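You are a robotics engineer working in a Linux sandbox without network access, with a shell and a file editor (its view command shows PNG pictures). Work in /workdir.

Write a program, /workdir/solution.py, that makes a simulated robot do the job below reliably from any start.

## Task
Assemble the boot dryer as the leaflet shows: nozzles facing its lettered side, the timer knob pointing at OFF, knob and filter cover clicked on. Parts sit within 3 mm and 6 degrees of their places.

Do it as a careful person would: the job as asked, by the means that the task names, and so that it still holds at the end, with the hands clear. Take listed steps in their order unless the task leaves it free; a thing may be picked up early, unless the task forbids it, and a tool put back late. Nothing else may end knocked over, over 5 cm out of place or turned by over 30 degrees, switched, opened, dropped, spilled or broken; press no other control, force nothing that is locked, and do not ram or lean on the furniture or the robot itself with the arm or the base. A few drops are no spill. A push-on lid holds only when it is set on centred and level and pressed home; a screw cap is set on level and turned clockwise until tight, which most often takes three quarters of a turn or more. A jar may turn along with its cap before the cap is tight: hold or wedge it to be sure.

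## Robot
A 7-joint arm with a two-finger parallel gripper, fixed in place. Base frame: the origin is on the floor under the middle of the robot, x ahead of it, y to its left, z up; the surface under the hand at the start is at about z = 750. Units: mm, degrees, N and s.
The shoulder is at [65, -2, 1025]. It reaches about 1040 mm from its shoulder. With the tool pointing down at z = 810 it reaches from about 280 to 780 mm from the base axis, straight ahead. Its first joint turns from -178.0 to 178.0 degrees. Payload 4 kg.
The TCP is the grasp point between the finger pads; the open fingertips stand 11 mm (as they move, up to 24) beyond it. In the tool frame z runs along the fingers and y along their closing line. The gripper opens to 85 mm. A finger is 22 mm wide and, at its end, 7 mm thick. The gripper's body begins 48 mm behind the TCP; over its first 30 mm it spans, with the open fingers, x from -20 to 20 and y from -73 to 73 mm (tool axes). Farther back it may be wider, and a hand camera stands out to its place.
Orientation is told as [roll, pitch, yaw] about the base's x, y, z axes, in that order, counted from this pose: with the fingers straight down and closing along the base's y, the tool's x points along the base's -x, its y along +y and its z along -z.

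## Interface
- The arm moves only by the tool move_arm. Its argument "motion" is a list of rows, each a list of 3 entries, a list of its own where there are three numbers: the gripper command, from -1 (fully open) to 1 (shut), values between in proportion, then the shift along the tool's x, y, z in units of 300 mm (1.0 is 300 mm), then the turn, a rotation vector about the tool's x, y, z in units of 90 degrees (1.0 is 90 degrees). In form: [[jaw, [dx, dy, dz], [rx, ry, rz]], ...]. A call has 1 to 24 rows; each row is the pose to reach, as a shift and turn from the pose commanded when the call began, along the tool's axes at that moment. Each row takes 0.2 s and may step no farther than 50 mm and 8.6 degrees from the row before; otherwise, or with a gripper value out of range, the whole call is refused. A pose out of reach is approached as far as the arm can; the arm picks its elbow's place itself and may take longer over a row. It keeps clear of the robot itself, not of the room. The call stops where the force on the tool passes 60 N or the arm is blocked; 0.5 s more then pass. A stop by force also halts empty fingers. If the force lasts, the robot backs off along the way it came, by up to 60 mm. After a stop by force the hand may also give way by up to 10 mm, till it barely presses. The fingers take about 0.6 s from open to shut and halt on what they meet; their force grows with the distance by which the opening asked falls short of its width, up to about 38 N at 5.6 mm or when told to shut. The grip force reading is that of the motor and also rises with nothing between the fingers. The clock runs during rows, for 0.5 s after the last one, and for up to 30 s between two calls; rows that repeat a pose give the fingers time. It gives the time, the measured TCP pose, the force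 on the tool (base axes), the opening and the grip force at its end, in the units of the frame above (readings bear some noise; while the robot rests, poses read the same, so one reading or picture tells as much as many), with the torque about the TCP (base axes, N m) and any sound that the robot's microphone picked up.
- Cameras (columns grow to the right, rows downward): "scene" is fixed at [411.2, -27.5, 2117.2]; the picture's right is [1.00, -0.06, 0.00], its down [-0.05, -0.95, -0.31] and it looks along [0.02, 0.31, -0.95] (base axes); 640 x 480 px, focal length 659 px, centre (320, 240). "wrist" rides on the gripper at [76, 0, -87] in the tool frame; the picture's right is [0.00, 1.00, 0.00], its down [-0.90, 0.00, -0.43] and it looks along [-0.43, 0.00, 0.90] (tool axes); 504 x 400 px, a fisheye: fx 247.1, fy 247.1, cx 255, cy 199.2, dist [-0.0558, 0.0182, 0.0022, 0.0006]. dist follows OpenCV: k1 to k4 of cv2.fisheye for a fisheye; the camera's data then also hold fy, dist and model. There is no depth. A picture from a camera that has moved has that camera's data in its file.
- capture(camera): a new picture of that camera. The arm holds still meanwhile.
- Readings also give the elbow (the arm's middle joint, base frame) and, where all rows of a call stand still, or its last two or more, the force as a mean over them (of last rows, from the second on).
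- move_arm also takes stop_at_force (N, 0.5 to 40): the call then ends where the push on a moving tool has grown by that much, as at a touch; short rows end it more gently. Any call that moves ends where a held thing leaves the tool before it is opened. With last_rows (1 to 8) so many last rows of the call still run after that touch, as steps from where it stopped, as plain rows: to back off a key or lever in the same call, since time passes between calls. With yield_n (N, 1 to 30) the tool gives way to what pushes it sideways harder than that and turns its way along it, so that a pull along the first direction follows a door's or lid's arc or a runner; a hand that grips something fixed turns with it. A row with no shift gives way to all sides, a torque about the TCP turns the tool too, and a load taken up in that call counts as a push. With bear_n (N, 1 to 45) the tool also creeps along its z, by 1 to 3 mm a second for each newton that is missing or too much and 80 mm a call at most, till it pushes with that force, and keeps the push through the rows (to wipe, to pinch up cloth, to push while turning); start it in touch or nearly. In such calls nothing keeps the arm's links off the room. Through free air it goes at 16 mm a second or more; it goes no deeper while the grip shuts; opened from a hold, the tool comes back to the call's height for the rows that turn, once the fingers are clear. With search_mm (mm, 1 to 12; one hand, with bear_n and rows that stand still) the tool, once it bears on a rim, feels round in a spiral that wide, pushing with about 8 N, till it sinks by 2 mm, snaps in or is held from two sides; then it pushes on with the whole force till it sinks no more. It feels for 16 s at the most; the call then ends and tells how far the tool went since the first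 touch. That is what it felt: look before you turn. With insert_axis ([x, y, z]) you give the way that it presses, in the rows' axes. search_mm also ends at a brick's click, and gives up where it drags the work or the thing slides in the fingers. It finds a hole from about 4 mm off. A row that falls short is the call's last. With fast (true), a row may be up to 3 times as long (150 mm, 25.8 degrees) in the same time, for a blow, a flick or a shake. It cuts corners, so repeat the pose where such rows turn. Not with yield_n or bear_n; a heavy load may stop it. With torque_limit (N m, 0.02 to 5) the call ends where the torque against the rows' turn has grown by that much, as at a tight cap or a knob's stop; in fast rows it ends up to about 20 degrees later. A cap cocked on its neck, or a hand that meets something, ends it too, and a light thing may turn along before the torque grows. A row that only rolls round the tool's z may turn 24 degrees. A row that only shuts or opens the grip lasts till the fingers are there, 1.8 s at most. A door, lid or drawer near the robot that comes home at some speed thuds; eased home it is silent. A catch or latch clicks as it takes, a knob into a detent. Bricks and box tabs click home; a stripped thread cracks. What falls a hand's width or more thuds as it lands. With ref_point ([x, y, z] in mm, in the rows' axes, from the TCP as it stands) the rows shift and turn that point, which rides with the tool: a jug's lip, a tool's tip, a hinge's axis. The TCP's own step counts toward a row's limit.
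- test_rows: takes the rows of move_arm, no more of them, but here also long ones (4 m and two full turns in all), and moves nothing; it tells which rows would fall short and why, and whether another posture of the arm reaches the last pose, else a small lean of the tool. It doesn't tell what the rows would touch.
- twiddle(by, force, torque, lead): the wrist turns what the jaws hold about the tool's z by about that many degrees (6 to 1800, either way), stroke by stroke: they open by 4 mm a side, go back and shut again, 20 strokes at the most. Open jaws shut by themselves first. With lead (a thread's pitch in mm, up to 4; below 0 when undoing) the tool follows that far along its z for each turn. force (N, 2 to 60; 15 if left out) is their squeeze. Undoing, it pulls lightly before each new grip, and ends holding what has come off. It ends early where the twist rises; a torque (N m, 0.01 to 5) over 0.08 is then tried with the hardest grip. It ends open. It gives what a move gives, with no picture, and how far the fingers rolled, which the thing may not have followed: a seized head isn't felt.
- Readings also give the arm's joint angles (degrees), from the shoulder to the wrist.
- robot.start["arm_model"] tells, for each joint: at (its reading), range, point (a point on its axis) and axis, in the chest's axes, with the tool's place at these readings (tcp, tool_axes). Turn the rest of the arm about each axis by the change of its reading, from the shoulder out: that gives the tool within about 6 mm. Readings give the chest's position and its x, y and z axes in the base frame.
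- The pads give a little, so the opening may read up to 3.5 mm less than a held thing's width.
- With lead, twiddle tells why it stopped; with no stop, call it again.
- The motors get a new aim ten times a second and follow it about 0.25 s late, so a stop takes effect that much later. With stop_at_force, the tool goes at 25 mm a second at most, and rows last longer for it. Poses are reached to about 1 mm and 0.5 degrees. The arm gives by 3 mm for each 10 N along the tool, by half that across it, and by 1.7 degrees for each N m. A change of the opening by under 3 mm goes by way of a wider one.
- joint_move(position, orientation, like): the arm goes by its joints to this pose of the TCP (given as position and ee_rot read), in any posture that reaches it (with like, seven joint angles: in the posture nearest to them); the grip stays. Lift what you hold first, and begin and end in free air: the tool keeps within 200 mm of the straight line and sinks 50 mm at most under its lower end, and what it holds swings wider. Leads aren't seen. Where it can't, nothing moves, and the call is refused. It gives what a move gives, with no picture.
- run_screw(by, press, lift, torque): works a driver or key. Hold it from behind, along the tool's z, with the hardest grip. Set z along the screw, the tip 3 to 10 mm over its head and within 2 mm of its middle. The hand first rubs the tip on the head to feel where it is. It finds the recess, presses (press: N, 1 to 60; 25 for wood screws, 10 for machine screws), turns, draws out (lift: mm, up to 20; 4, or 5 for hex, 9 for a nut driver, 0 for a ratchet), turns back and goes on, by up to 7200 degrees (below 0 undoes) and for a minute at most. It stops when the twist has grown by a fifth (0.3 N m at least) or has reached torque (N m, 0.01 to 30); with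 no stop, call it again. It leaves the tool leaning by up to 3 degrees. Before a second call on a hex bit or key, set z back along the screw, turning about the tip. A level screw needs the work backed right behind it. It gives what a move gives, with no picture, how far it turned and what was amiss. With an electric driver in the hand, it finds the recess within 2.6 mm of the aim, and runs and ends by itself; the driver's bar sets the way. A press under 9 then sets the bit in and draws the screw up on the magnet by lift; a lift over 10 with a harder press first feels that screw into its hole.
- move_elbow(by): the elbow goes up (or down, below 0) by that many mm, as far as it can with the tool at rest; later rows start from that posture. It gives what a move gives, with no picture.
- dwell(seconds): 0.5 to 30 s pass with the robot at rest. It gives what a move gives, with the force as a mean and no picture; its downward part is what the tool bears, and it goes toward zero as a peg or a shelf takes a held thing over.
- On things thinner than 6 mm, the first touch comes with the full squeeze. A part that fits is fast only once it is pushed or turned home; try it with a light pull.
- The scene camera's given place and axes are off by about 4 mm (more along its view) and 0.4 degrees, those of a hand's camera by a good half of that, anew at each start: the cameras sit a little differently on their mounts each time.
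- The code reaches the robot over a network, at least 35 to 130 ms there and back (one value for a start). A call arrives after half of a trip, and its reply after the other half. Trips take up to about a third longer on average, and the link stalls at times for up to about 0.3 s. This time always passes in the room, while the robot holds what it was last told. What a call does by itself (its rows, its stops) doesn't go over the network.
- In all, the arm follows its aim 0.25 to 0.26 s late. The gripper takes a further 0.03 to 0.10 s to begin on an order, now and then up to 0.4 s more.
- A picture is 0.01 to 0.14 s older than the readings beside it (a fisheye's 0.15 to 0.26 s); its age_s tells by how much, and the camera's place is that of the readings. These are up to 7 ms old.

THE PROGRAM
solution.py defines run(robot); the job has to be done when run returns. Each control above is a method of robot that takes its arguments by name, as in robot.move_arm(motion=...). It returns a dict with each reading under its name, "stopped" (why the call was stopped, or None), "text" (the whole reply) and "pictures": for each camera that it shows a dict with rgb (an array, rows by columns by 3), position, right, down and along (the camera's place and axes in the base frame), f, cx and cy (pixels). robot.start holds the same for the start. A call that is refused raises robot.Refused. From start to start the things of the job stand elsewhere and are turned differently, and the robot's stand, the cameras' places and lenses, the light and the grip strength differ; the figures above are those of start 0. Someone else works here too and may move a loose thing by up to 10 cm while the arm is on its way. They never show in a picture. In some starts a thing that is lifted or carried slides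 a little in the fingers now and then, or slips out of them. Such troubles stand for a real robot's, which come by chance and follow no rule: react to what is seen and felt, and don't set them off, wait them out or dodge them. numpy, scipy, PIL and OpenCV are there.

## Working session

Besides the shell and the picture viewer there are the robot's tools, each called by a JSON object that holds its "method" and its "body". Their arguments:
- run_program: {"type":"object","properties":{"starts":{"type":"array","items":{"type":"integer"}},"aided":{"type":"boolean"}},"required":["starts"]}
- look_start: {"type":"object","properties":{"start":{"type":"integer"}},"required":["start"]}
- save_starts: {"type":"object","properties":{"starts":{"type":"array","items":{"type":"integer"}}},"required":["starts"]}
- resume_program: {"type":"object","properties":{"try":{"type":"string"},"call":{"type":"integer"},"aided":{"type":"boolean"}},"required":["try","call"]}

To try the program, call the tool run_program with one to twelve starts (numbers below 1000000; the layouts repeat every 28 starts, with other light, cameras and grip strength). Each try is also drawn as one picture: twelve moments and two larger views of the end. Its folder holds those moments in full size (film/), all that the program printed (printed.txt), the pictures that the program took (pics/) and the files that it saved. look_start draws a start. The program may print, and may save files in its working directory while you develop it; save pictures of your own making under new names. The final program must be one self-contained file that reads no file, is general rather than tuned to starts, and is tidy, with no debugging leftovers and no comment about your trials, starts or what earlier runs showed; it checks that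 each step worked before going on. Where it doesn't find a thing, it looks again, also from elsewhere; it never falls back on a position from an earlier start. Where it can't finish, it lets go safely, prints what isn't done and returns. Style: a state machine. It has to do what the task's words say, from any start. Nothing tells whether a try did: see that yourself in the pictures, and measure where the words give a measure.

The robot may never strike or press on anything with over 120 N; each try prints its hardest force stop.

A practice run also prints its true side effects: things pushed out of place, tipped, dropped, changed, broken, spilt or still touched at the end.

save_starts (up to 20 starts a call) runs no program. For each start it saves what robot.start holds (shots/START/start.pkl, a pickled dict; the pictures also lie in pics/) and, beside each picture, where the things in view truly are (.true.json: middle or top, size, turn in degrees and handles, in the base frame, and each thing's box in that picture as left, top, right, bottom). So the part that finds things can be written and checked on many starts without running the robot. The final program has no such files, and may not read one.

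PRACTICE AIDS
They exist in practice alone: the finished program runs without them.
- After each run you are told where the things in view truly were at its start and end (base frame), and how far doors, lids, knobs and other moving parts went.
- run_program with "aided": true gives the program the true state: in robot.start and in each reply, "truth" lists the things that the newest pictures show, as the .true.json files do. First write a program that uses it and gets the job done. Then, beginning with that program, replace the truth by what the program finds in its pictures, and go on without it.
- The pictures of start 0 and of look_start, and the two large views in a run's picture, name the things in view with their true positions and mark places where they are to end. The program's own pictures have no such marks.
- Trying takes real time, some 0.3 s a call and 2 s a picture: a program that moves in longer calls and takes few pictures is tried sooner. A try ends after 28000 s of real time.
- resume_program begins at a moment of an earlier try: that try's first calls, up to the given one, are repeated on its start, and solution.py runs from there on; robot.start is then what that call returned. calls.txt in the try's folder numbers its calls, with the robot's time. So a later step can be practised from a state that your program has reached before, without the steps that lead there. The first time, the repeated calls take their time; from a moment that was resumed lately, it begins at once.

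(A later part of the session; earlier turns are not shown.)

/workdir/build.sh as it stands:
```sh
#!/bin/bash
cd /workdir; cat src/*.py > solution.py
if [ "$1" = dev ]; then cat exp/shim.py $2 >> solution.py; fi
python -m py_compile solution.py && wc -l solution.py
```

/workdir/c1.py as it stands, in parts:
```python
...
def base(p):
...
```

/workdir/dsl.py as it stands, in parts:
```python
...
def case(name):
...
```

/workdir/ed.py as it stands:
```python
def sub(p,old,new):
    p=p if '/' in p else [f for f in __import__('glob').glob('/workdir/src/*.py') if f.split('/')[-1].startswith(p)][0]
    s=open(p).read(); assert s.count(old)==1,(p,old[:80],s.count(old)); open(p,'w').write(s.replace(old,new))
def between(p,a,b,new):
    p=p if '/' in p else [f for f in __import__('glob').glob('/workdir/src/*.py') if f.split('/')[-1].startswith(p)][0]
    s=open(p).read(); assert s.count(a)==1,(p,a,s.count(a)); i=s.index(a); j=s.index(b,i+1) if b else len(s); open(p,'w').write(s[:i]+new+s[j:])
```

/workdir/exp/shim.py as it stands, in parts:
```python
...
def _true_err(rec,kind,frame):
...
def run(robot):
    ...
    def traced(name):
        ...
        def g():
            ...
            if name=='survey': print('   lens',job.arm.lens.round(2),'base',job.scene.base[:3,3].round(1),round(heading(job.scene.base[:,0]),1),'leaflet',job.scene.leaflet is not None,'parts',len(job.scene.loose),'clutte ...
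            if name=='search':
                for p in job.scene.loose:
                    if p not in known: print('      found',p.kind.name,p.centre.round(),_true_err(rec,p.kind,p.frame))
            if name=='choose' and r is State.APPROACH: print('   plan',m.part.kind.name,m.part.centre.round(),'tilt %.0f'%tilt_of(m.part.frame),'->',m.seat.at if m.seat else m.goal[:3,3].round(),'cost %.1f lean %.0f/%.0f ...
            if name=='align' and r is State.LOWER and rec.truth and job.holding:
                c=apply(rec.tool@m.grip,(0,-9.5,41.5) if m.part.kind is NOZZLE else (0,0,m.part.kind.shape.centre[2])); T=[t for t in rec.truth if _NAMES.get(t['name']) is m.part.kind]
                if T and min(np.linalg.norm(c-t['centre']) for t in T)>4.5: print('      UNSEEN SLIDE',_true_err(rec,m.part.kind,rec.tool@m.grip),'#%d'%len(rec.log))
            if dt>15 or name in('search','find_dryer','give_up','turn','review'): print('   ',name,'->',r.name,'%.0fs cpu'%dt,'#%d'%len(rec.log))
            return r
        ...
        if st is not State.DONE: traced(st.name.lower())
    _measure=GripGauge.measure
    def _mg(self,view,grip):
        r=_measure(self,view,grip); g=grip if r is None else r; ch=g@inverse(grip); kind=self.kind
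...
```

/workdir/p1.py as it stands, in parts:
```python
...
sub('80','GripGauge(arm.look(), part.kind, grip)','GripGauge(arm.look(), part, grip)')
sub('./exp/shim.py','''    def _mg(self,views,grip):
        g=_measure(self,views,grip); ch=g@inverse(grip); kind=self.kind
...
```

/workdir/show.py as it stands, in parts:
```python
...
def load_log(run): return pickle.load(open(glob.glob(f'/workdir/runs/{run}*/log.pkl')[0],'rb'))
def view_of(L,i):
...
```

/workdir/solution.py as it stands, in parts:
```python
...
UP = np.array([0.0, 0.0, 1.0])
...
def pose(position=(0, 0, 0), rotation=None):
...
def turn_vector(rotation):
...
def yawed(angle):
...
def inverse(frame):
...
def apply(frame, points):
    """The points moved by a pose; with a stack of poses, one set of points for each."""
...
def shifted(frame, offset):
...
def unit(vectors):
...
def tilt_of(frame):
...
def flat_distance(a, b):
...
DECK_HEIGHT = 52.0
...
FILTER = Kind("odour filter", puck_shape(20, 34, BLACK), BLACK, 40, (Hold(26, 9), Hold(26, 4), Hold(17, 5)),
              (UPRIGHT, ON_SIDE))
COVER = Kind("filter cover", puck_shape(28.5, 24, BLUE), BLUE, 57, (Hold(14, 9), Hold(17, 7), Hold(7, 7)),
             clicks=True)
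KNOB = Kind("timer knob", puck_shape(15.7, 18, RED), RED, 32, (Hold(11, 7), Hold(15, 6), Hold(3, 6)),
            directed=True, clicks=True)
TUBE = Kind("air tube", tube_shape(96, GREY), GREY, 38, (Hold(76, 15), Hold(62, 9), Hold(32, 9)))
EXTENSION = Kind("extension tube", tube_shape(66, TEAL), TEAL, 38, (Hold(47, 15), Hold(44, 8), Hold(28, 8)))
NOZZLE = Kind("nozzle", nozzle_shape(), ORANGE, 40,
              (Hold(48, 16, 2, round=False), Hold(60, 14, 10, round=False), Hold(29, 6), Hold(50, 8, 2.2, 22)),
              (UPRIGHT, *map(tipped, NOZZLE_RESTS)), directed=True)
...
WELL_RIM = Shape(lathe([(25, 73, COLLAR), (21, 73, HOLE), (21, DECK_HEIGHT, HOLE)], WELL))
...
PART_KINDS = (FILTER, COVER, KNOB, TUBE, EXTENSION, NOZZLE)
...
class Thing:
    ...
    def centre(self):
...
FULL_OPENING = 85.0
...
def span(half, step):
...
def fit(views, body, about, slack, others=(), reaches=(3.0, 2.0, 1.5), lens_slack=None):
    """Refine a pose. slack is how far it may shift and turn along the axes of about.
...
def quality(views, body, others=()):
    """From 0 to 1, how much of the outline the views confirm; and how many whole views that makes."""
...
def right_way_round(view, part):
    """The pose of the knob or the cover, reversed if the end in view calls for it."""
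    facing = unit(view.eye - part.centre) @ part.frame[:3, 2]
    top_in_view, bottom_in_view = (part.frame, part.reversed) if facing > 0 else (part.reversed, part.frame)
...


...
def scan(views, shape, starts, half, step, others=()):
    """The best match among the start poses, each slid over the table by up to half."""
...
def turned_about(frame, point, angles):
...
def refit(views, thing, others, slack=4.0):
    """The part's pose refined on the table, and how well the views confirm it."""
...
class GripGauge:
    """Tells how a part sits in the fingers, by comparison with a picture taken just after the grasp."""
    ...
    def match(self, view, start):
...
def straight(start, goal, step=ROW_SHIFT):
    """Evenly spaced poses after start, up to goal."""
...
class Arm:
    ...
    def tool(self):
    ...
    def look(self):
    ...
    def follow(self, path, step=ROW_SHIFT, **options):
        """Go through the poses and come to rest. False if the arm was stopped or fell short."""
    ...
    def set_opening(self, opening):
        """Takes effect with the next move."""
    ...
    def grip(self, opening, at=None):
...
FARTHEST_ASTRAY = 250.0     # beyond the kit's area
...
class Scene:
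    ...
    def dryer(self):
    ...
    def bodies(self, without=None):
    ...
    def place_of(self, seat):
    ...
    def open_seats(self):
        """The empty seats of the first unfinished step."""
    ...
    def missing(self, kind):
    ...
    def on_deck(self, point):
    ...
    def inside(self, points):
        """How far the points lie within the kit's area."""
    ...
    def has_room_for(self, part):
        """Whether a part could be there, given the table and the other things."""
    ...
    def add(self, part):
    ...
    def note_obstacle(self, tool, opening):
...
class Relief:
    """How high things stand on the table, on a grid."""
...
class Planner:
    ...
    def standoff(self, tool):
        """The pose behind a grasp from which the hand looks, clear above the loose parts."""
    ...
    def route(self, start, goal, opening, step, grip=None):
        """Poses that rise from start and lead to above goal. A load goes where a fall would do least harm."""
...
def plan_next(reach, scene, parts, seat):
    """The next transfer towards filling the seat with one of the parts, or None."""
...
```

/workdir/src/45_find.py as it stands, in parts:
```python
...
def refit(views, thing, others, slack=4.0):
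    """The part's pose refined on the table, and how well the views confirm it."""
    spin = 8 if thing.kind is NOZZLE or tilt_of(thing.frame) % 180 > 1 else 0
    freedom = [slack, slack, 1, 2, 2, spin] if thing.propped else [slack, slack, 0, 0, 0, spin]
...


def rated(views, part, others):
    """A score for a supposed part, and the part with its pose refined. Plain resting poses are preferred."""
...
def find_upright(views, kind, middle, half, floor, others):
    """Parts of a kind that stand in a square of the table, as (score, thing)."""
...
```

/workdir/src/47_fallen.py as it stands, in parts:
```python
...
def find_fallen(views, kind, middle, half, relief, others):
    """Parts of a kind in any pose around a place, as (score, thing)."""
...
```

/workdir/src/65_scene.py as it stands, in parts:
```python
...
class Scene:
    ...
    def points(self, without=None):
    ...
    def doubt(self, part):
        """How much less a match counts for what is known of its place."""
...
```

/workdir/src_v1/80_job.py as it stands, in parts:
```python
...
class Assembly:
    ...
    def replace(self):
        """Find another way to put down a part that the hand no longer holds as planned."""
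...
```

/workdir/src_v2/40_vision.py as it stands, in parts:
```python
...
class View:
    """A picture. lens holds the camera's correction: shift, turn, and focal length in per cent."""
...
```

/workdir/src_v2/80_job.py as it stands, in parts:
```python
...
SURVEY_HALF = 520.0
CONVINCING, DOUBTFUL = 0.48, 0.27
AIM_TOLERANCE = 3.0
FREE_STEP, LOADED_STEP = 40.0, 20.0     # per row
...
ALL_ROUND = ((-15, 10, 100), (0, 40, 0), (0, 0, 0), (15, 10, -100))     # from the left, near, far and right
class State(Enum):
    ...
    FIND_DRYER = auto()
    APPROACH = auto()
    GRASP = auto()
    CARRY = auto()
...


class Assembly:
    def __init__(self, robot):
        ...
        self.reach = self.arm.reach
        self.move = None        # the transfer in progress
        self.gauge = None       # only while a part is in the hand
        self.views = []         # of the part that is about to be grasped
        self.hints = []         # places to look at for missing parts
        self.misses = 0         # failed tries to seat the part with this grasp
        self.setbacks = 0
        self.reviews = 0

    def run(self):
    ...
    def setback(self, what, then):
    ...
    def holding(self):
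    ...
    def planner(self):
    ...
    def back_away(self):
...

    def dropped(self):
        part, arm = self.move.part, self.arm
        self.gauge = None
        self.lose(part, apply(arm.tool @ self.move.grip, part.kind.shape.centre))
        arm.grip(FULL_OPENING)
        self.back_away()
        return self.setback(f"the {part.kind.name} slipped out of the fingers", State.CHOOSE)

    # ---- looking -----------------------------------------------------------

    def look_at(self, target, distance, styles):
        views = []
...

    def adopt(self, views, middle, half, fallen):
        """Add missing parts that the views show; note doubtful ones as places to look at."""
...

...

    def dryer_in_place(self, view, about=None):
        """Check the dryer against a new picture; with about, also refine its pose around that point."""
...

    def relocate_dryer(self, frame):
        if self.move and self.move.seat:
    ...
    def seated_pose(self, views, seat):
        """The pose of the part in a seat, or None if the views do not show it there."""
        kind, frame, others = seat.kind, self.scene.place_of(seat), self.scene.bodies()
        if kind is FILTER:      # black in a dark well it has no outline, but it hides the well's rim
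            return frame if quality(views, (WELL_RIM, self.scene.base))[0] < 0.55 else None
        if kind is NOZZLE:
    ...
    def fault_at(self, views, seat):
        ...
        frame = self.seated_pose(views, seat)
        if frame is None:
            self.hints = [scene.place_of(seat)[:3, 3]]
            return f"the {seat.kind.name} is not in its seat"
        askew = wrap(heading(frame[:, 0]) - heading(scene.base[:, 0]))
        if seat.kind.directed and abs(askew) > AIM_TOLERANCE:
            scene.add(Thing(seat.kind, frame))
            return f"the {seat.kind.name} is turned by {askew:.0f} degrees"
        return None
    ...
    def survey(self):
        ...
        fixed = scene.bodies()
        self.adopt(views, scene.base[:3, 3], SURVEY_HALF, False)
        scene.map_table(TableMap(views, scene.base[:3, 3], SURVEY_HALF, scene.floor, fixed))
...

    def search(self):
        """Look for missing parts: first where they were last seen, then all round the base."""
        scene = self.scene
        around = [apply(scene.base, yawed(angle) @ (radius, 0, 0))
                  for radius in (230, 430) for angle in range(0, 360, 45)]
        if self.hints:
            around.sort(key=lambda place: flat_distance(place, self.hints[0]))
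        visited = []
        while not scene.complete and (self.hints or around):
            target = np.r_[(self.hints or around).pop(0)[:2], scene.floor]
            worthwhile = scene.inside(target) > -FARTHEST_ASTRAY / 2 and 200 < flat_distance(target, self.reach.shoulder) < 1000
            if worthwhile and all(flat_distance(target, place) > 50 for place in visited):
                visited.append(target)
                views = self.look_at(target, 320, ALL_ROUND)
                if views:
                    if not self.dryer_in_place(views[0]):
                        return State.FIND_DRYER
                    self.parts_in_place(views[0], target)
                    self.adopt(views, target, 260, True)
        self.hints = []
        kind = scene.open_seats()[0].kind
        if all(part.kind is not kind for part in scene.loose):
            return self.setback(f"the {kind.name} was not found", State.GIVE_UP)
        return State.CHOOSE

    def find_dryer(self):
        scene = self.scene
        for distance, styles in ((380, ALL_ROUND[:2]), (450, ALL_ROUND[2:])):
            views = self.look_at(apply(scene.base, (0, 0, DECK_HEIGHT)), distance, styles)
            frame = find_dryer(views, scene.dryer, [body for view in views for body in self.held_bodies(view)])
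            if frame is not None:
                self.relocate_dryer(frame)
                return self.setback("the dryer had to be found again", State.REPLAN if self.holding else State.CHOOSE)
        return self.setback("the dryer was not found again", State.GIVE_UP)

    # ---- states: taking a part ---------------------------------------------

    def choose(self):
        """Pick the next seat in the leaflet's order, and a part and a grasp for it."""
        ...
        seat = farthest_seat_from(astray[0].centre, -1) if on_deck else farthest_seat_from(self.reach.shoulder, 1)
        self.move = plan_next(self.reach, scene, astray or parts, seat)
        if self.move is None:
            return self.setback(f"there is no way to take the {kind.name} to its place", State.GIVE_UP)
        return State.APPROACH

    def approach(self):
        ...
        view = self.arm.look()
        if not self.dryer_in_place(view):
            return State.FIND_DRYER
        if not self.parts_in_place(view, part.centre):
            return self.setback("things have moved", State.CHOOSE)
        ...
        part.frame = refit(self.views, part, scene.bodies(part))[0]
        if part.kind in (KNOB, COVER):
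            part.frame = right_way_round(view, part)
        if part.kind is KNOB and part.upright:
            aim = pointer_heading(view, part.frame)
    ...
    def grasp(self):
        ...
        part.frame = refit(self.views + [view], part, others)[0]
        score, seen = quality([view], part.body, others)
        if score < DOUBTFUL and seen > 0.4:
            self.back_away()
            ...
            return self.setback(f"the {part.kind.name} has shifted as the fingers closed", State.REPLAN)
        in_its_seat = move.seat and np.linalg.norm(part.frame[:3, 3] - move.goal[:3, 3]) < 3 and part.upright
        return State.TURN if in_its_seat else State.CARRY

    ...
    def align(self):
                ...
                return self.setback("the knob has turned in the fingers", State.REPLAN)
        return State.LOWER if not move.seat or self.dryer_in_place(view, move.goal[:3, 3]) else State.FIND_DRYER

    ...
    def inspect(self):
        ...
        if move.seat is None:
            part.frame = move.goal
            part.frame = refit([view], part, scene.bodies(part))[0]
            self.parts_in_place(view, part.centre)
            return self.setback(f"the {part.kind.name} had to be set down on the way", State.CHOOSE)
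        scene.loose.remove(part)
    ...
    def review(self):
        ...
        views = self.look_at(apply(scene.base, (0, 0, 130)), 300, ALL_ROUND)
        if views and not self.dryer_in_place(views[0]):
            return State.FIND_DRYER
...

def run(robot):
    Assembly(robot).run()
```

```bash
cd /workdir && python - <<'EOF'
from ed import *
sub('80','''CONVINCING, DOUBTFUL = 0.48, 0.27''','''CONVINCING, LIKELY, DOUBTFUL = 0.48, 0.40, 0.27''')
sub('80','''    APPROACH = auto()
''','''    SHOVE = auto()
    APPROACH = auto()
''')
sub('80','''        self.move = None        # the transfer in progress
''','''        self.move = None        # the transfer in progress
        self.push = None        # the shove in progress
''')
between('80','    def dropped(self):','    # ---- looking','''    def dropped(self):
        part, arm = self.move.part, self.arm
        self.gauge, taken_from = None, part.centre
        part.frame = arm.tool @ self.move.grip
        self.lose(part)
        self.hints.append(taken_from)
        arm.grip(FULL_OPENING)
        self.back_away()
        return self.setback(f"the {part.kind.name} slipped out of the fingers", State.CHOOSE)

''')
between('80','    def adopt(self','    def dryer_in_place(','''    def ranked(self, matches):
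        """The matches for which there is room, with their scores lowered for doubts, the best first."""
        matches = [(score - self.scene.doubt(part), part) for score, part in matches if self.scene.has_room_for(part)]
        return sorted((match for match in matches if match[0] > DOUBTFUL), key=lambda match: -match[0])

    def take_stock(self, views):
        """Note the parts that stand round the base, the things that look like them, and doubtful places."""
        scene, middle = self.scene, self.scene.base[:3, 3]
        for kind in (NOZZLE, COVER, EXTENSION, TUBE, FILTER, KNOB):
            matches = self.ranked(find_upright(views, kind, middle, SURVEY_HALF, scene.floor, scene.bodies()))
            for score, part in sorted(matches, key=lambda match: flat_distance(match[1].centre, middle) / 2000 - match[0]):
                if not scene.has_room_for(part):
                    continue
                if scene.missing(kind) <= 0:
                    scene.refuted.append(part.centre)
                elif score > CONVINCING:
                    scene.add(part)
                else:
                    self.hints.append(part.centre)

    def sightings(self, views, kind, middle, half):
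        """Where the views may show a missing part in any pose, as (score, thing), the best first."""
        scene, others = self.scene, self.scene.bodies()
        matches = find_upright(views, kind, middle, half, scene.floor, others)
        matches += find_fallen(views, kind, middle, half, Relief(scene, scene.points()), others)
        for seat in scene.open_seats():
            if seat.kind is kind and flat_distance(scene.place_of(seat)[:3, 3], middle) < half:
                part = Thing(kind, scene.place_of(seat), True)
                hides_rim = kind is FILTER and self.seated_pose(views, seat) is not None
                matches.append((CONVINCING, part) if hides_rim else rated(views, part, others))
        return self.ranked(matches)

    def study(self, suspect):
        """Look at a supposed part from close by, and add the part that is really there."""
        scene, kind = self.scene, suspect.kind
        scene.loose.append(suspect)
        views = self.look_at(suspect.centre, 220, ALL_ROUND)
        scene.loose.remove(suspect)
        for score, part in self.sightings(views, kind, suspect.centre, 60)[:1] if views else []:
            if score > LIKELY:
                facing = max(views, key=lambda view: abs(unit(view.eye - part.centre) @ part.frame[:3, 2]))
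                part.frame = right_way_round(facing, part)
                return scene.add(part)
        scene.refuted.append(suspect.centre)

    def lose(self, part):
        """Forget where a part is, and note where to look for it."""
        scene = self.scene
        scene.ceiling = max(0 if scene.complete else scene.ceiling, part.centre[2] + part.kind.shape.radius)
        scene.loose.remove(part)
        self.hints.insert(0, part.centre)

    def held_bodies(self, view):
        return [(self.move.part.kind.shape, view.tool @ self.move.grip)] if self.holding else []

    def parts_in_place(self, views, focus):
        """Check the loose parts around focus against new pictures; follow or forget those that have moved."""
        scene, unchanged = self.scene, True
        for part in [part for part in scene.loose if flat_distance(part.centre, focus) < 190]:
            others = scene.bodies(part)
            _, score, seen = refit(views, part, others)
            if seen < 0.6 or score > DOUBTFUL:
                continue
            unchanged = False
            starts = turned_about(part.frame, part.centre, span(0 if part.upright else 10, 5))
            score, moved = rated(views, replace(part, frame=scan(views, part.kind.shape, starts, 24, 3, others)[0]), others)
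            if score > CONVINCING and not part.propped:
                part.frame = moved.frame
            else:
                print(f"The {part.kind.name} is no longer where it was.")
                self.lose(part)
        return unchanged

''')
sub('80','''            return frame if quality(views, (WELL_RIM, self.scene.base))[0] < 0.55 else None''','''            score, seen = quality(views, (WELL_RIM, self.scene.base))
            return frame if score < 0.55 and seen > 0.3 else None''')
sub('80','''        if frame is None:
            self.hints = [scene.place_of(seat)[:3, 3]]
            return f"the {seat.kind.name} is not in its seat"''','''        if frame is None:
            scene.loose.append(Thing(seat.kind, shifted(scene.place_of(seat), seat.depth * UP)))
            self.lose(scene.loose[-1])
            return f"the {seat.kind.name} is not in its seat"''')
sub('80','''            scene.add(Thing(seat.kind, frame))
''','''            scene.add(Thing(seat.kind, frame))
''')
sub('80',"self.adopt(views, scene.base[:3, 3], SURVEY_HALF, False)","self.take_stock(views)")
between('80','    def search(self):','    def find_dryer(self):','''    def search(self):
        """Look for missing parts: first where they were last seen, then all round the base."""
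        scene = self.scene
        around = [apply(scene.base, yawed(angle) @ (radius, 0, 0)) for radius in (220, 420) for angle in range(0, 360, 45)]
        around.sort(key=lambda place: flat_distance(place, self.hints[0] if self.hints else scene.base[:3, 3]))
        visited = []
        for place in self.hints + around + [scene.base[:3, 3]]:
            target = np.r_[place[:2], scene.floor + DECK_HEIGHT * scene.on_deck(place)]
            reachable = scene.inside(target) > -FARTHEST_ASTRAY * 0.7 and 200 < flat_distance(target, self.reach.shoulder) < 1000
            if scene.complete or not reachable or any(flat_distance(target, other) < 90 for other in visited):
                continue
            visited.append(target)
            if views := self.look_at(target, 320, ALL_ROUND):
                if not self.dryer_in_place(views):
                    return State.FIND_DRYER
                self.parts_in_place(views, target)
                self.gather(views, target)
        self.hints = []
        kind = scene.open_seats()[0].kind
        if all(part.kind is not kind for part in scene.loose):
            self.searches += 1
            return self.setback(f"the {kind.name} was not found", State.SEARCH if self.searches < 2 else State.GIVE_UP)
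        return State.CHOOSE

    def gather(self, views, middle):
        """Add the missing parts that the views show, after a close look at any that does not stand in plain sight."""
        scene, studied = self.scene, []
        for kind in [kind for kind in PART_KINDS if scene.missing(kind) > 0]:
            for score, part in self.sightings(views, kind, middle, 260):
                fresh = scene.has_room_for(part) and all(flat_distance(part.centre, place) > 40 for place in studied)
                if fresh and scene.missing(kind) > 0 and len(studied) < 3:
                    if score > 0.6 and part.upright and not part.propped:
                        scene.add(part)
                    else:
                        studied.append(part.centre)
                        self.study(part)

''')
sub('80','''        self.reviews = 0
''','''        self.searches = 0       # of the whole table, in vain
        self.reviews = 0
''')
between('80','    def dryer_in_place(','    def relocate_dryer(','''    def dryer_in_place(self, views, about=None):
        """Check the dryer against new pictures; with about, also refine its pose around that point."""
        scene = self.scene
        others = scene.bodies(self.move.part if self.holding else None)[1:] + self.held_bodies(views[0])
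        pivot = scene.base if about is None else pose(about)
        frame = fit(views, scene.dryer, pivot, [3, 3, 0, 0, 0, 1], others)
        score, seen = quality(views, (scene.dryer[0], frame), others)
        if about is not None and score > CONVINCING and seen > 0.4:
            self.relocate_dryer(frame)
        return score > DOUBTFUL or seen < 0.4

''')
sub('80','''        if not self.dryer_in_place(view):
            return State.FIND_DRYER
        if not self.parts_in_place(view, part.centre):''','''        if not self.dryer_in_place([view]):
            return State.FIND_DRYER
        if not self.parts_in_place([view], part.centre):''')
sub('80',"self.dryer_in_place(view, move.goal[:3, 3])","self.dryer_in_place([view], move.goal[:3, 3])")
sub('80',"if views and not self.dryer_in_place(views[0]):","if views and not self.dryer_in_place(views):")
sub('80','''        if part.kind in (KNOB, COVER):
            part.frame = right_way_round(view, part)
''','''        part.frame = right_way_round(view, part)
''')
sub('45','''    """The pose of the knob or the cover, reversed if the end in view calls for it."""
''','''    """The part's pose, reversed if it is the knob or the cover and the end in view calls for it."""
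    if part.kind not in (KNOB, COVER):
        return part.frame
''')
sub('80','''        self.move = plan_next(self.reach, scene, astray or parts, seat)
        if self.move is None:
            return self.setback(f"there is no way to take the {kind.name} to its place", State.GIVE_UP)
        return State.APPROACH
''','''        plan = plan_next(self.reach, scene, astray or parts, seat)
        if plan is None:
            return self.setback(f"there is no way to take the {kind.name} to its place", State.GIVE_UP)
        if isinstance(plan, Shove):
            self.push = plan
            return State.SHOVE
        self.move = plan
        return State.APPROACH

    def shove(self):
        """Push a part gently out of a place where the fingers cannot take it."""
        arm, push, part = self.arm, self.push, self.push.part
        arm.set_opening(0)
        if self.travel(self.planner().standoff(push.start)):
            if not self.parts_in_place([arm.look()], part.centre):
                return self.setback("things have moved", State.CHOOSE)
            if arm.follow([push.start], 10, stop_at_force=4):
                arm.follow([shifted(push.start, push.shift)], 4, stop_at_force=4)
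                part.frame = shifted(part.frame, arm.tool[:3, 3] - push.start[:3, 3])
                arm.follow([shifted(arm.tool, -5 * unit(push.shift))], stop_at_force=4)
            else:
                self.scene.note_obstacle(arm.tool, 0)
        self.back_away()
        self.lose(part)
        return self.setback(f"the {part.kind.name} lay where it could not be grasped", State.CHOOSE)
''')
sub('80','''        in_its_seat = move.seat and np.linalg.norm(part.frame[:3, 3] - move.goal[:3, 3]) < 3 and part.upright
        return State.TURN if in_its_seat else State.CARRY''','''        in_its_seat = move.seat and np.linalg.norm(part.frame[:3, 3] - move.goal[:3, 3]) < 3 and part.upright
        return State.TURN if in_its_seat and (part.kind.directed or part.kind.clicks) else State.CARRY''')
sub('80','''            part.frame = move.goal
            part.frame = refit([view], part, scene.bodies(part))[0]
            self.parts_in_place(view, part.centre)
            return self.setback(f"the {part.kind.name} had to be set down on the way", State.CHOOSE)''','''            part.frame, part.propped = move.goal, False
            part.frame = refit([view], part, scene.bodies(part))[0]
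            self.parts_in_place([view], part.centre)
            return self.setback(f"the {part.kind.name} had to be set down on the way", State.CHOOSE)''')
sub('80','''        self.setbacks = 0
        print(f"Fitted''','''        self.setbacks = self.searches = 0
        print(f"Fitted''')
EOF
grep -n "lose(\|hints" src/80_job.py; cat > exp/drop.py <<'EOF'


# ---- practice: let go of a carried part now and then ----
P_DROP=0.25; LATE=0.25
def hook(rec,job):
    rng=np.random.default_rng(int(abs(rec.start['position'][0]*1000+rec.start['wrist_force'][0]*10)))
    travel=job.travel; holding=job.still_holding; gone=[False]
    def still():
        g=gone[0]; gone[0]=False
        return holding() and not g
    def maybe(goal):
        arm=job.arm
        if rec.state!='carry' or not job.move.seat or job.setbacks>0 or rng.random()>P_DROP: return travel(goal)
        w=job.move.part.kind.width
        path=job.planner().route(arm.tool,goal,w,LOADED_STEP,job.move.grip)+[goal]; rows=[]
        for p in path: rows+=straight(rows[-1] if rows else arm.tool,p,LOADED_STEP+5)
        k=int(rng.integers(max(2,int(LATE*len(rows))),max(len(rows)-2,int(LATE*len(rows))+3))); rows=(rows+rows[-1:]*3)[:k+3]
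        if len(rows)>20: arm.follow(rows[:-12],LOADED_STEP+6); rows=rows[-12:]
        back=inverse(arm.tool); jaws=[arm.jaw]*(len(rows)-3)+[1-2*(w+5)/85]*3
        arm.reading=rec.move_arm(motion=[[float(j),((back@p)[:3,3]/300).tolist(),(turn_vector(back@p)/90).tolist()] for j,p in zip(jaws,rows)])
        c=apply(arm.tool@job.move.grip,job.move.part.kind.shape.centre)
        print('   FORCED DROP',job.move.part.kind.name,'over',apply(inverse(job.scene.base),c).round(),'#%d'%len(rec.log))
        arm.grip(w+8); gone[0]=True
        return False
    job.travel=maybe; job.still_holding=still
EOF
python - <<'EOF'
from ed import *
sub('./exp/shim.py',"""            if name=='search':
                for p in job.scene.loose:
                    if p not in known: print('      found',p.kind.name,p.centre.round(),_true_err(rec,p.kind,p.frame))
""","""            if name=='search':
                for p in job.scene.loose:
                    if p not in known: print('      found',p.kind.name,_loc(job,p.centre),'P'*p.propped,_true_err(rec,p.kind,p.frame))
            if name=='choose' and r is State.SHOVE: print('   plan SHOVE',job.push.part.kind.name,job.push.shift.round(),'cost %.1f lean %.0f'%(job.push.cost,180-tilt_of(job.push.start)),'#%d'%len(rec.log))
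            if name=='give_up':
                for t in rec.truth or []:
                    if t['name'] in _NAMES and t.get('tilt',0)>4: print('      truly',t['name'],_loc(job,t['centre']),t['tilt'])
""")
sub('./exp/shim.py',"def run(robot):","""def _loc(job,p): return apply(inverse(job.scene.base),np.array(p,float)).round().astype(int)
def run(robot):""")
sub('./exp/shim.py',"""    _measure=GripGauge.measure
""","""    _sight=job.sightings
    def _sg(views,kind,middle,half):
        r=_sight(views,kind,middle,half)
        if half<100 or not r or r[0][0]<.6: print('      study' if half<100 else '      sight',kind.name,_loc(job,middle)[:2],len(views),'%.2f %s'%(r[0][0],_true_err(rec,kind,r[0][1].frame)) if r else '-','#%d'%len(rec.log))
        return r
    job.sightings=_sg
    _measure=GripGauge.measure
""")
sub('./exp/shim.py',"print('   plan',m.part.kind.name,m.part.centre.round(),","print('   plan',m.part.kind.name,_loc(job,m.part.centre),")
sub('./exp/shim.py',"m.seat.at if m.seat else m.goal[:3,3].round(),","m.seat.at if m.seat else '%s t%.0f'%(_loc(job,m.goal[:3,3])[:2],tilt_of(m.goal)),")
EOF
./build.sh dev exp/drop.py; python -m pyflakes solution.py 2>&1 | head
```

```text
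48:        self.hints = []         # places to look at for missing parts
107:        self.lose(part)
108:        self.hints.append(taken_from)
150:                    self.hints.append(part.centre)
177:    def lose(self, part):
182:        self.hints.insert(0, part.centre)
202:                self.lose(part)
243:            self.lose(scene.loose[-1])
307:        around.sort(key=lambda place: flat_distance(place, self.hints[0] if self.hints else scene.base[:3, 3]))
309:        for place in self.hints + around + [scene.base[:3, 3]]:
320:        self.hints = []
359:        if not parts or self.hints and not scene.complete:
391:        self.lose(part)
413:                self.hints = [scene.base[:3, 3]]
433:            self.lose(part)
441:            self.lose(part)
2523 solution.py
python3.13: No module named pyflakes
```

```bash
cd /workdir && cat > t29.py <<'EOF'
from dsl import *
for n in '11_051 11_090 13_046 3_047 4_050 6_048 9_046 12_047 12_104 13_092 14_355 17_284'.split():
    d=case('020_'+n); sc=d['scene']; print(n,[np.round(quality(V,(WELL_RIM,sc.base)),2).tolist() for V in (d['views'][:4],d['views'][4:8]) if V])
for run in sorted(glob.glob('runs/020*')):
    L=load_log(run[5:]+'/../'+run[5:]) if 0 else pickle.load(open(run+'/log.pkl','rb')); I=[i for i,e in enumerate(L) if e[0]=='capture' and e[3]['state']=='survey']; j=next(i for i,e in enumerate(L) if i>I[-1] and e[0]=='capture'); c=L[j][3]
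    V=[View(L[i][2]['pictures']['wrist'],c['lens'].copy(),L[i][3]['width']) for i in I[:7]]
    class R: start=L[0][2]; Refused=Exception
    job=Assembly(R); job.scene=Scene(c['base'],c['leaflet']); t0=time.time(); job.take_stock(V); sc=job.scene
    k=next((i for i,e in enumerate(L) if e[0]=='capture' and e[3]['state']=='inspect' and e[3]['move']['kind']==0 and e[3]['move']['seat']==0),None)
    print(run[5:],len(sc.loose),'hints',len(job.hints),'refuted',[apply(inverse(sc.base),p).round()[:2].tolist() for p in sc.refuted],'min',{k_.name[:4]:round(min([rated(sorted(V,key=lambda v:np.linalg.norm(v.eye-p.centre))[:5],p,sc.bodies(p))[0] for p in sc.loose if p.kind is k_]+[9]),2) for k_ in (TUBE,EXTENSION,NOZZLE)},k and np.round(quality([view_of(L,k)],(WELL_RIM,L[k][3]['base'])),2).tolist(),'%.0fs'%(time.time()-t0),flush=True)
EOF
OMP_NUM_THREADS=1 timeout 560 python t29.py | sed 's/np.float64//g'
```

```text
11_051 [[0.54, 4.0], [0.54, 4.0]]
11_090 [[0.24, 4.0], [0.31, 4.0]]
13_046 [[0.54, 4.0]]
3_047 [[0.41, 4.0], [0.41, 4.0]]
4_050 [[0.55, 4.0], [0.53, 4.0]]
6_048 [[0.8, 4.0]]
9_046 [[0.7, 4.0]]
12_047 [[0.21, 4.0], [0.24, 4.0]]
12_104 [[0.24, 4.0]]
13_092 [[0.33, 3.51]]
14_355 [[0.41, 4.0]]
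17_284 [[0.19, 4.0], [0.1, 4.0]]
020_start1 13 hints 0 refuted [[-297.0, -97.0], [-458.0, -36.0], [550.0, 87.0], [-189.0, -48.0]] min {'air ': (0.5), 'exte': (0.76), 'nozz': (0.7)} [0.25, 1.0] 7s
020_start11 13 hints 0 refuted [[-106.0, -160.0], [-110.0, -475.0], [-445.0, -45.0], [-443.0, -46.0], [-452.0, -84.0], [229.0, -506.0], [-583.0, 105.0]] min {'air ': (0.66), 'exte': (0.8), 'nozz': (0.72)} None 8s
020_start12 13 hints 0 refuted [[-62.0, -155.0], [-549.0, 145.0], [-393.0, -87.0], [-393.0, -87.0], [-392.0, -127.0], [-219.0, -20.0], [-536.0, 51.0]] min {'air ': (0.69), 'exte': (0.8), 'nozz': (0.72)} None 8s
020_start13 13 hints 0 refuted [[-86.0, -132.0], [-424.0, -81.0], [-425.0, -81.0], [-431.0, -121.0], [628.0, 98.0], [-561.0, 67.0]] min {'air ': (0.56), 'exte': (0.77), 'nozz': (0.73)} [0.26, 1.0] 8s
020_start14 13 hints 0 refuted [[-425.0, -64.0], [-422.0, -65.0], [-428.0, -104.0], [638.0, 58.0], [-114.0, -672.0], [-187.0, -100.0], [-550.0, 91.0], [-274.0, 27.0]] min {'air ': (0.62), 'exte': (0.77), 'nozz': (0.72)} [0.41, 1.0] 8s
020_start17 13 hints 0 refuted [[-395.0, -182.0], [-384.0, -221.0], [-390.0, -182.0], [68.0, -642.0], [590.0, 239.0], [-558.0, -70.0]] min {'air ': (0.62), 'exte': (0.76), 'nozz': (0.73)} [0.32, 1.0] 7s
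020_start21 13 hints 0 refuted [[-429.0, -99.0], [426.0, 58.0], [389.0, 85.0]] min {'air ': (0.52), 'exte': (0.79), 'nozz': (0.71)} [0.32, 1.0] 7s
020_start3 13 hints 0 refuted [[-430.0, -48.0], [-237.0, 136.0], [-431.0, -47.0], [-437.0, -86.0], [9.0, -474.0], [-572.0, 100.0]] min {'air ': (0.56), 'exte': (0.79), 'nozz': (0.68)} [0.16, 1.0] 7s
020_start4 13 hints 0 refuted [[-432.0, -77.0], [-428.0, -78.0], [-436.0, -118.0], [-566.0, 70.0]] min {'air ': (0.63), 'exte': (0.76), 'nozz': (0.71)} None 8s
020_start6 13 hints 0 refuted [[-405.0, -88.0], [-401.0, -90.0], [-407.0, -128.0], [-48.0, -525.0], [631.0, 123.0], [-240.0, 19.0], [-545.0, 55.0], [-131.0, -157.0], [233.0, -151.0]] min {'air ': (0.67), 'exte': (0.82), 'nozz': (0.76)} [0.42, 1.0] 8s
020_start7 13 hints 0 refuted [[15.0, -155.0], [-334.0, -153.0], [-333.0, -153.0], [-324.0, -191.0], [624.0, 251.0], [-198.0, -158.0], [-497.0, -40.0], [-70.0, -178.0], [-515.0, -315.0], [250.0, -58.0]] min {'air ': (0.56), 'exte': (0.81), 'nozz': (0.74)} [0.29, 1.0] 8s
020_start9 13 hints 0 refuted [[109.0, -231.0], [527.0, -293.0], [-256.0, 20.0], [436.0, 29.0], [424.0, -9.0], [-626.0, 46.0], [515.0, -185.0], [-322.0, 94.0]] min {'air ': (0.69), 'exte': (0.84), 'nozz': (0.68)} [0.47, 1.0] 8s
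```

```bash
cd /workdir && python - <<'EOF'
from ed import *
sub('45','''    spin = 8 if thing.kind is NOZZLE''','''    if thing.kind is FILTER and thing.propped and thing.upright:    # black in a dark well, it has no outline
        return thing.frame, 0.0, 0.0
    spin = 8 if thing.kind is NOZZLE''')
sub('80','''                hides_rim = kind is FILTER and self.seated_pose(views, seat) is not None
                matches.append((CONVINCING, part) if hides_rim else rated(views, part, others))
''','''                rim, seen = quality(views, (WELL_RIM, scene.base))
                matches.append(((0.75 - rim) * min(seen, 1), part) if kind is FILTER else rated(views, part, others))
''')
sub('80','''        if kind is FILTER:      # black in a dark well it has no outline, but it hides the well's rim''','''        if kind is FILTER:      # it shows only by hiding the well's rim''')
sub('80','''        score, seen = quality([view], part.body, others)
''','''        _, score, seen = refit([view], part, others)
''')
sub('80','''            self.back_away()
            self.lose(part)
            return self.setback(f"the fingers did not close''','''            self.back_away()
            self.lose(part)
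            self.scene.refuted += [part.centre] * part.propped
            return self.setback(f"the fingers did not close''')
sub('80',"self.look_at(target, 320, ALL_ROUND)","self.look_at(target, 320 - 60 * self.searches, ALL_ROUND)")
EOF
./build.sh dev exp/drop.py
```

```text
2526 solution.py
```

{"method": "run_program", "body": {"starts": [28,29,30,31,32,33,34,35,36,37,38,39], "aided": true}}

```text
start 28: the simulator could not run this start; take another

start 29: the program ran to its end; ended at 1159 s after 445 calls; force stops 0; side effects: none; picture: runs/021_start29/film.png
truly, at the start (base frame, mm): boot dryer base middle [354.0, 497.0, 787.0], turned 4.0 degrees; grey air tube middle [121.0, 526.0, 798.0], turned 2.0 degrees; orange nozzle middle [164.0, 429.0, 792.0], turned -40.0 degrees; grey air tube middle [557.0, 606.0, 798.0], turned 93.0 degrees; orange nozzle middle [497.0, 327.0, 792.0], turned -28.0 degrees; grey air tube middle [70.0, 381.0, 798.0], turned -1.0 degrees; teal extension tube middle [-14.0, 623.0, 783.0], turned -142.0 degrees; orange nozzle middle [57.0, 452.0, 792.0], turned 107.0 degrees; grey air tube middle [588.0, 464.0, 798.0], turned -134.0 degrees; teal extension tube middle [629.0, 336.0, 783.0], turned 17.0 degrees; orange nozzle middle [621.0, 563.0, 792.0], turned 171.0 degrees; black odour filter middle [247.0, 351.0, 767.0], turned 10.0 degrees; blue filter cover middle [416.0, 338.0, 762.0], turned -171.0 degrees; red timer knob middle [313.0, 321.0, 759.0], turned -63.0 degrees; black brush middle [-105.0, 410.0, 766.0], turned -23.0 degrees; blue spacer middle [-135.0, 525.0, 759.0], turned -23.0 degrees
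truly, at the end (base frame, mm): boot dryer base middle [354.0, 497.0, 787.0], turned 4.0 degrees; grey air tube middle [437.0, 459.0, 852.0], turned -39.0 degrees; orange nozzle middle [278.0, 439.0, 926.0], turned 4.0 degrees; grey air tube middle [277.0, 449.0, 852.0], turned 141.0 degrees; orange nozzle middle [438.0, 449.0, 926.0], turned 3.0 degrees; grey air tube middle [271.0, 535.0, 852.0], turned -26.0 degrees; teal extension tube middle [271.0, 535.0, 917.0], turned 177.0 degrees; orange nozzle middle [432.0, 534.0, 976.0], turned 3.0 degrees; grey air tube middle [431.0, 545.0, 852.0], turned -130.0 degrees; teal extension tube middle [431.0, 545.0, 917.0], turned 35.0 degrees; orange nozzle middle [271.0, 525.0, 976.0], turned 2.0 degrees; blue filter cover middle [352.0, 533.0, 828.0], turned -62.0 degrees; red timer knob middle [357.0, 457.0, 812.0], turned 4.0 degrees
filled 13 clock 1159.2 cpu 273

start 30: the simulator could not run this start; take another

start 31: the program ran to its end; ended at 13647 s after 5250 calls; force stops 0; side effects: none; picture: runs/021_start31/film.png
truly, at the start (base frame, mm): boot dryer base middle [287.0, 516.0, 787.0], turned -46.0 degrees; grey air tube middle [221.0, 782.0, 798.0], turned -65.0 degrees; orange nozzle middle [43.0, 592.0, 792.0], turned -164.0 degrees; grey air tube middle [502.0, 438.0, 798.0], turned -16.0 degrees; orange nozzle middle [423.0, 382.0, 792.0], turned 175.0 degrees; grey air tube middle [202.0, 660.0, 798.0], turned 151.0 degrees; teal extension tube middle [348.0, 649.0, 783.0], turned -96.0 degrees; orange nozzle middle [141.0, 692.0, 792.0], turned -32.0 degrees; grey air tube middle [546.0, 361.0, 798.0], turned 2.0 degrees; teal extension tube middle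 [35.0, 493.0, 783.0], turned -44.0 degrees; orange nozzle middle [363.0, 199.0, 792.0], turned -12.0 degrees; black odour filter middle [111.0, 555.0, 767.0], turned -45.0 degrees; blue filter cover middle [270.0, 333.0, 762.0], turned 139.0 degrees; red timer knob middle [135.0, 469.0, 759.0], turned 16.0 degrees; black brush middle [-67.0, 788.0, 766.0], turned -68.0 degrees
truly, at the end (base frame, mm): boot dryer base middle [287.0, 516.0, 787.0], turned -46.0 degrees; grey air tube middle [312.0, 428.0, 852.0], turned -80.0 degrees; orange nozzle middle [45.0, 502.0, 777.0], turned 106.0 degrees; grey air tube middle [374.0, 488.0, 852.0], turned -32.0 degrees; orange nozzle middle [423.0, 382.0, 792.0], turned 175.0 degrees; grey air tube middle [263.0, 603.0, 852.0], turned 104.0 degrees; teal extension tube middle [263.0, 603.0, 917.0], turned 95.0 degrees; orange nozzle middle [194.0, 536.0, 926.0], turned -46.0 degrees; grey air tube middle [201.0, 543.0, 852.0], turned 46.0 degrees; teal extension tube middle [374.0, 487.0, 917.0], turned -30.0 degrees; orange nozzle middle [398.0, 421.0, 768.0], turned -33.0 degrees; blue filter cover middle [313.0, 541.0, 828.0], turned 153.0 degrees; red timer knob middle [258.0, 488.0, 812.0], turned -46.0 degrees
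filled 10 clock 13646.9 cpu 2413

start 32: the simulator could not run this start; take another

start 33: the simulator could not run this start; take another

start 34: the simulator could not run this start; take another

start 35: the simulator could not run this start; take another

start 36: the program ran to its end; ended at 723 s after 320 calls; force stops 0; side effects: none; picture: runs/021_start36/film.png
truly, at the start (base frame, mm): boot dryer base middle [309.0, 533.0, 787.0], turned -48.0 degrees; grey air tube middle [102.0, 441.0, 798.0], turned 113.0 degrees; orange nozzle middle [55.0, 591.0, 792.0], turned 20.0 degrees; grey air tube middle [426.0, 582.0, 798.0], turned 48.0 degrees; orange nozzle middle [339.0, 295.0, 792.0], turned 128.0 degrees; grey air tube middle [150.0, 613.0, 798.0], turned 115.0 degrees; teal extension tube middle [51.0, 486.0, 783.0], turned 129.0 degrees; orange nozzle middle [132.0, 707.0, 792.0], turned -102.0 degrees; grey air tube middle [457.0, 365.0, 798.0], turned 176.0 degrees; teal extension tube middle [610.0, 409.0, 783.0], turned -29.0 degrees; orange nozzle middle [436.0, 254.0, 792.0], turned 160.0 degrees; black odour filter middle [181.0, 468.0, 767.0], turned -61.0 degrees; blue filter cover middle [231.0, 355.0, 762.0], turned -80.0 degrees; red timer knob middle [150.0, 391.0, 759.0], turned -141.0 degrees
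truly, at the end (base frame, mm): boot dryer base middle [352.0, 486.0, 787.0], turned -47.0 degrees; grey air tube middle [375.0, 398.0, 852.0], turned 66.0 degrees; orange nozzle middle [259.0, 510.0, 926.0], turned -48.0 degrees; grey air tube middle [331.0, 574.0, 852.0], turned 44.0 degrees; orange nozzle middle [431.0, 449.0, 976.0], turned -49.0 degrees; grey air tube middle [267.0, 516.0, 852.0], turned 113.0 degrees; teal extension tube middle [330.0, 574.0, 917.0], turned 97.0 degrees; orange nozzle middle [322.0, 568.0, 976.0], turned -50.0 degrees; grey air tube middle [438.0, 455.0, 852.0], turned -171.0 degrees; teal extension tube middle [438.0, 456.0, 917.0], turned -2.0 degrees; orange nozzle middle [367.0, 392.0, 926.0], turned -47.0 degrees; blue filter cover middle [379.0, 510.0, 828.0], turned -83.0 degrees; red timer knob middle [323.0, 459.0, 812.0], turned -47.0 degrees
filled 13 clock 723.3 cpu 109

start 37: the program did not end by itself; ended at 70 s after 32 calls; force stops 0; side effects: none; picture: runs/021_start37/film.png
truly, at the start (base frame, mm): boot dryer base middle [526.0, 292.0, 787.0], turned 150.0 degrees; grey air tube middle [387.0, 170.0, 798.0], turned -32.0 degrees; orange nozzle middle [266.0, 329.0, 792.0], turned -48.0 degrees; grey air tube middle [732.0, 144.0, 798.0], turned 92.0 degrees; orange nozzle middle [578.0, -22.0, 792.0], turned -169.0 degrees; grey air tube middle [305.0, 260.0, 798.0], turned 45.0 degrees; teal extension tube middle [360.0, 514.0, 783.0], turned -134.0 degrees; orange nozzle middle [221.0, 409.0, 792.0], turned -14.0 degrees; grey air tube middle [860.0, 184.0, 798.0], turned -6.0 degrees; teal extension tube middle [639.0, 62.0, 783.0], turned 114.0 degrees; orange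 nozzle middle [746.0, 48.0, 792.0], turned -77.0 degrees; black odour filter middle [329.0, 382.0, 767.0], turned -20.0 degrees; blue filter cover middle [501.0, 55.0, 762.0], turned -17.0 degrees; red timer knob middle [296.0, 178.0, 759.0], turned -68.0 degrees; black brush middle [145.0, 506.0, 766.0], turned -68.0 degrees; yellow brush middle [25.0, 541.0, 766.0], turned -28.0 degrees
truly, at the end (base frame, mm): boot dryer base middle [526.0, 292.0, 787.0], turned 150.0 degrees; grey air tube middle [387.0, 170.0, 798.0], turned -32.0 degrees; orange nozzle middle [266.0, 329.0, 792.0], turned -48.0 degrees; grey air tube middle [732.0, 144.0, 798.0], turned 92.0 degrees; orange nozzle middle [578.0, -22.0, 792.0], turned -169.0 degrees; grey air tube middle [305.0, 260.0, 798.0], turned 45.0 degrees; teal extension tube middle [360.0, 514.0, 783.0], turned -134.0 degrees; orange nozzle middle [221.0, 409.0, 792.0], turned -14.0 degrees; grey air tube middle [860.0, 184.0, 798.0], turned -6.0 degrees; teal extension tube middle [639.0, 62.0, 783.0], turned 114.0 degrees; orange nozzle middle [746.0, 48.0, 792.0], turned -77.0 degrees; black odour filter middle [329.0, 382.0, 767.0], turned -20.0 degrees; blue filter cover middle [501.0, 55.0, 762.0], turned -17.0 degrees; red timer knob middle [296.0, 178.0, 759.0], turned -68.0 degrees; leaflet middle [660.0, 511.0, 883.0], turned -55.0 degrees; black brush middle [145.0, 506.0, 766.0], turned -68.0 degrees

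start 38: the program ran to its end; ended at 1549 s after 633 calls; force stops 0; side effects: none; picture: runs/021_start38/film.png
truly, at the start (base frame, mm): boot dryer base middle [521.0, 508.0, 787.0], turned -51.0 degrees; grey air tube middle [232.0, 615.0, 798.0], turned 87.0 degrees; orange nozzle middle [223.0, 500.0, 792.0], turned 178.0 degrees; grey air tube middle [686.0, 418.0, 798.0], turned 113.0 degrees; orange nozzle middle [489.0, 256.0, 792.0], turned 32.0 degrees; grey air tube middle [388.0, 698.0, 798.0], turned 77.0 degrees; teal extension tube middle [302.0, 645.0, 783.0], turned 84.0 degrees; orange nozzle middle [261.0, 788.0, 792.0], turned 130.0 degrees; grey air tube middle [454.0, 352.0, 798.0], turned -33.0 degrees; teal extension tube middle [368.0, 441.0, 783.0], turned -65.0 degrees; orange nozzle middle [672.0, 308.0, 792.0], turned 139.0 degrees; black odour filter middle [293.0, 541.0, 767.0], turned -21.0 degrees; blue filter cover middle [387.0, 310.0, 762.0], turned 73.0 degrees; red timer knob middle [297.0, 375.0, 759.0], turned -58.0 degrees
truly, at the end (base frame, mm): boot dryer base middle [521.0, 508.0, 787.0], turned -51.0 degrees; grey air tube middle [437.0, 542.0, 852.0], turned 88.0 degrees; orange nozzle middle [495.0, 590.0, 976.0], turned -50.0 degrees; grey air tube middle [605.0, 473.0, 852.0], turned 122.0 degrees; orange nozzle middle [429.0, 536.0, 926.0], turned -51.0 degrees; grey air tube middle [538.0, 419.0, 852.0], turned 52.0 degrees; teal extension tube middle [605.0, 473.0, 917.0], turned -148.0 degrees; orange nozzle middle [597.0, 467.0, 976.0], turned -51.0 degrees; grey air tube middle [503.0, 597.0, 852.0], turned -21.0 degrees; teal extension tube middle [503.0, 596.0, 917.0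], turned -70.0 degrees; orange nozzle middle [530.0, 413.0, 926.0], turned -50.0 degrees; blue filter cover middle [548.0, 530.0, 828.0], turned 83.0 degrees; red timer knob middle [490.0, 482.0, 812.0], turned -51.0 degrees
filled 13 clock 1548.6 cpu 322

start 39: the simulator could not run this start; take another
```

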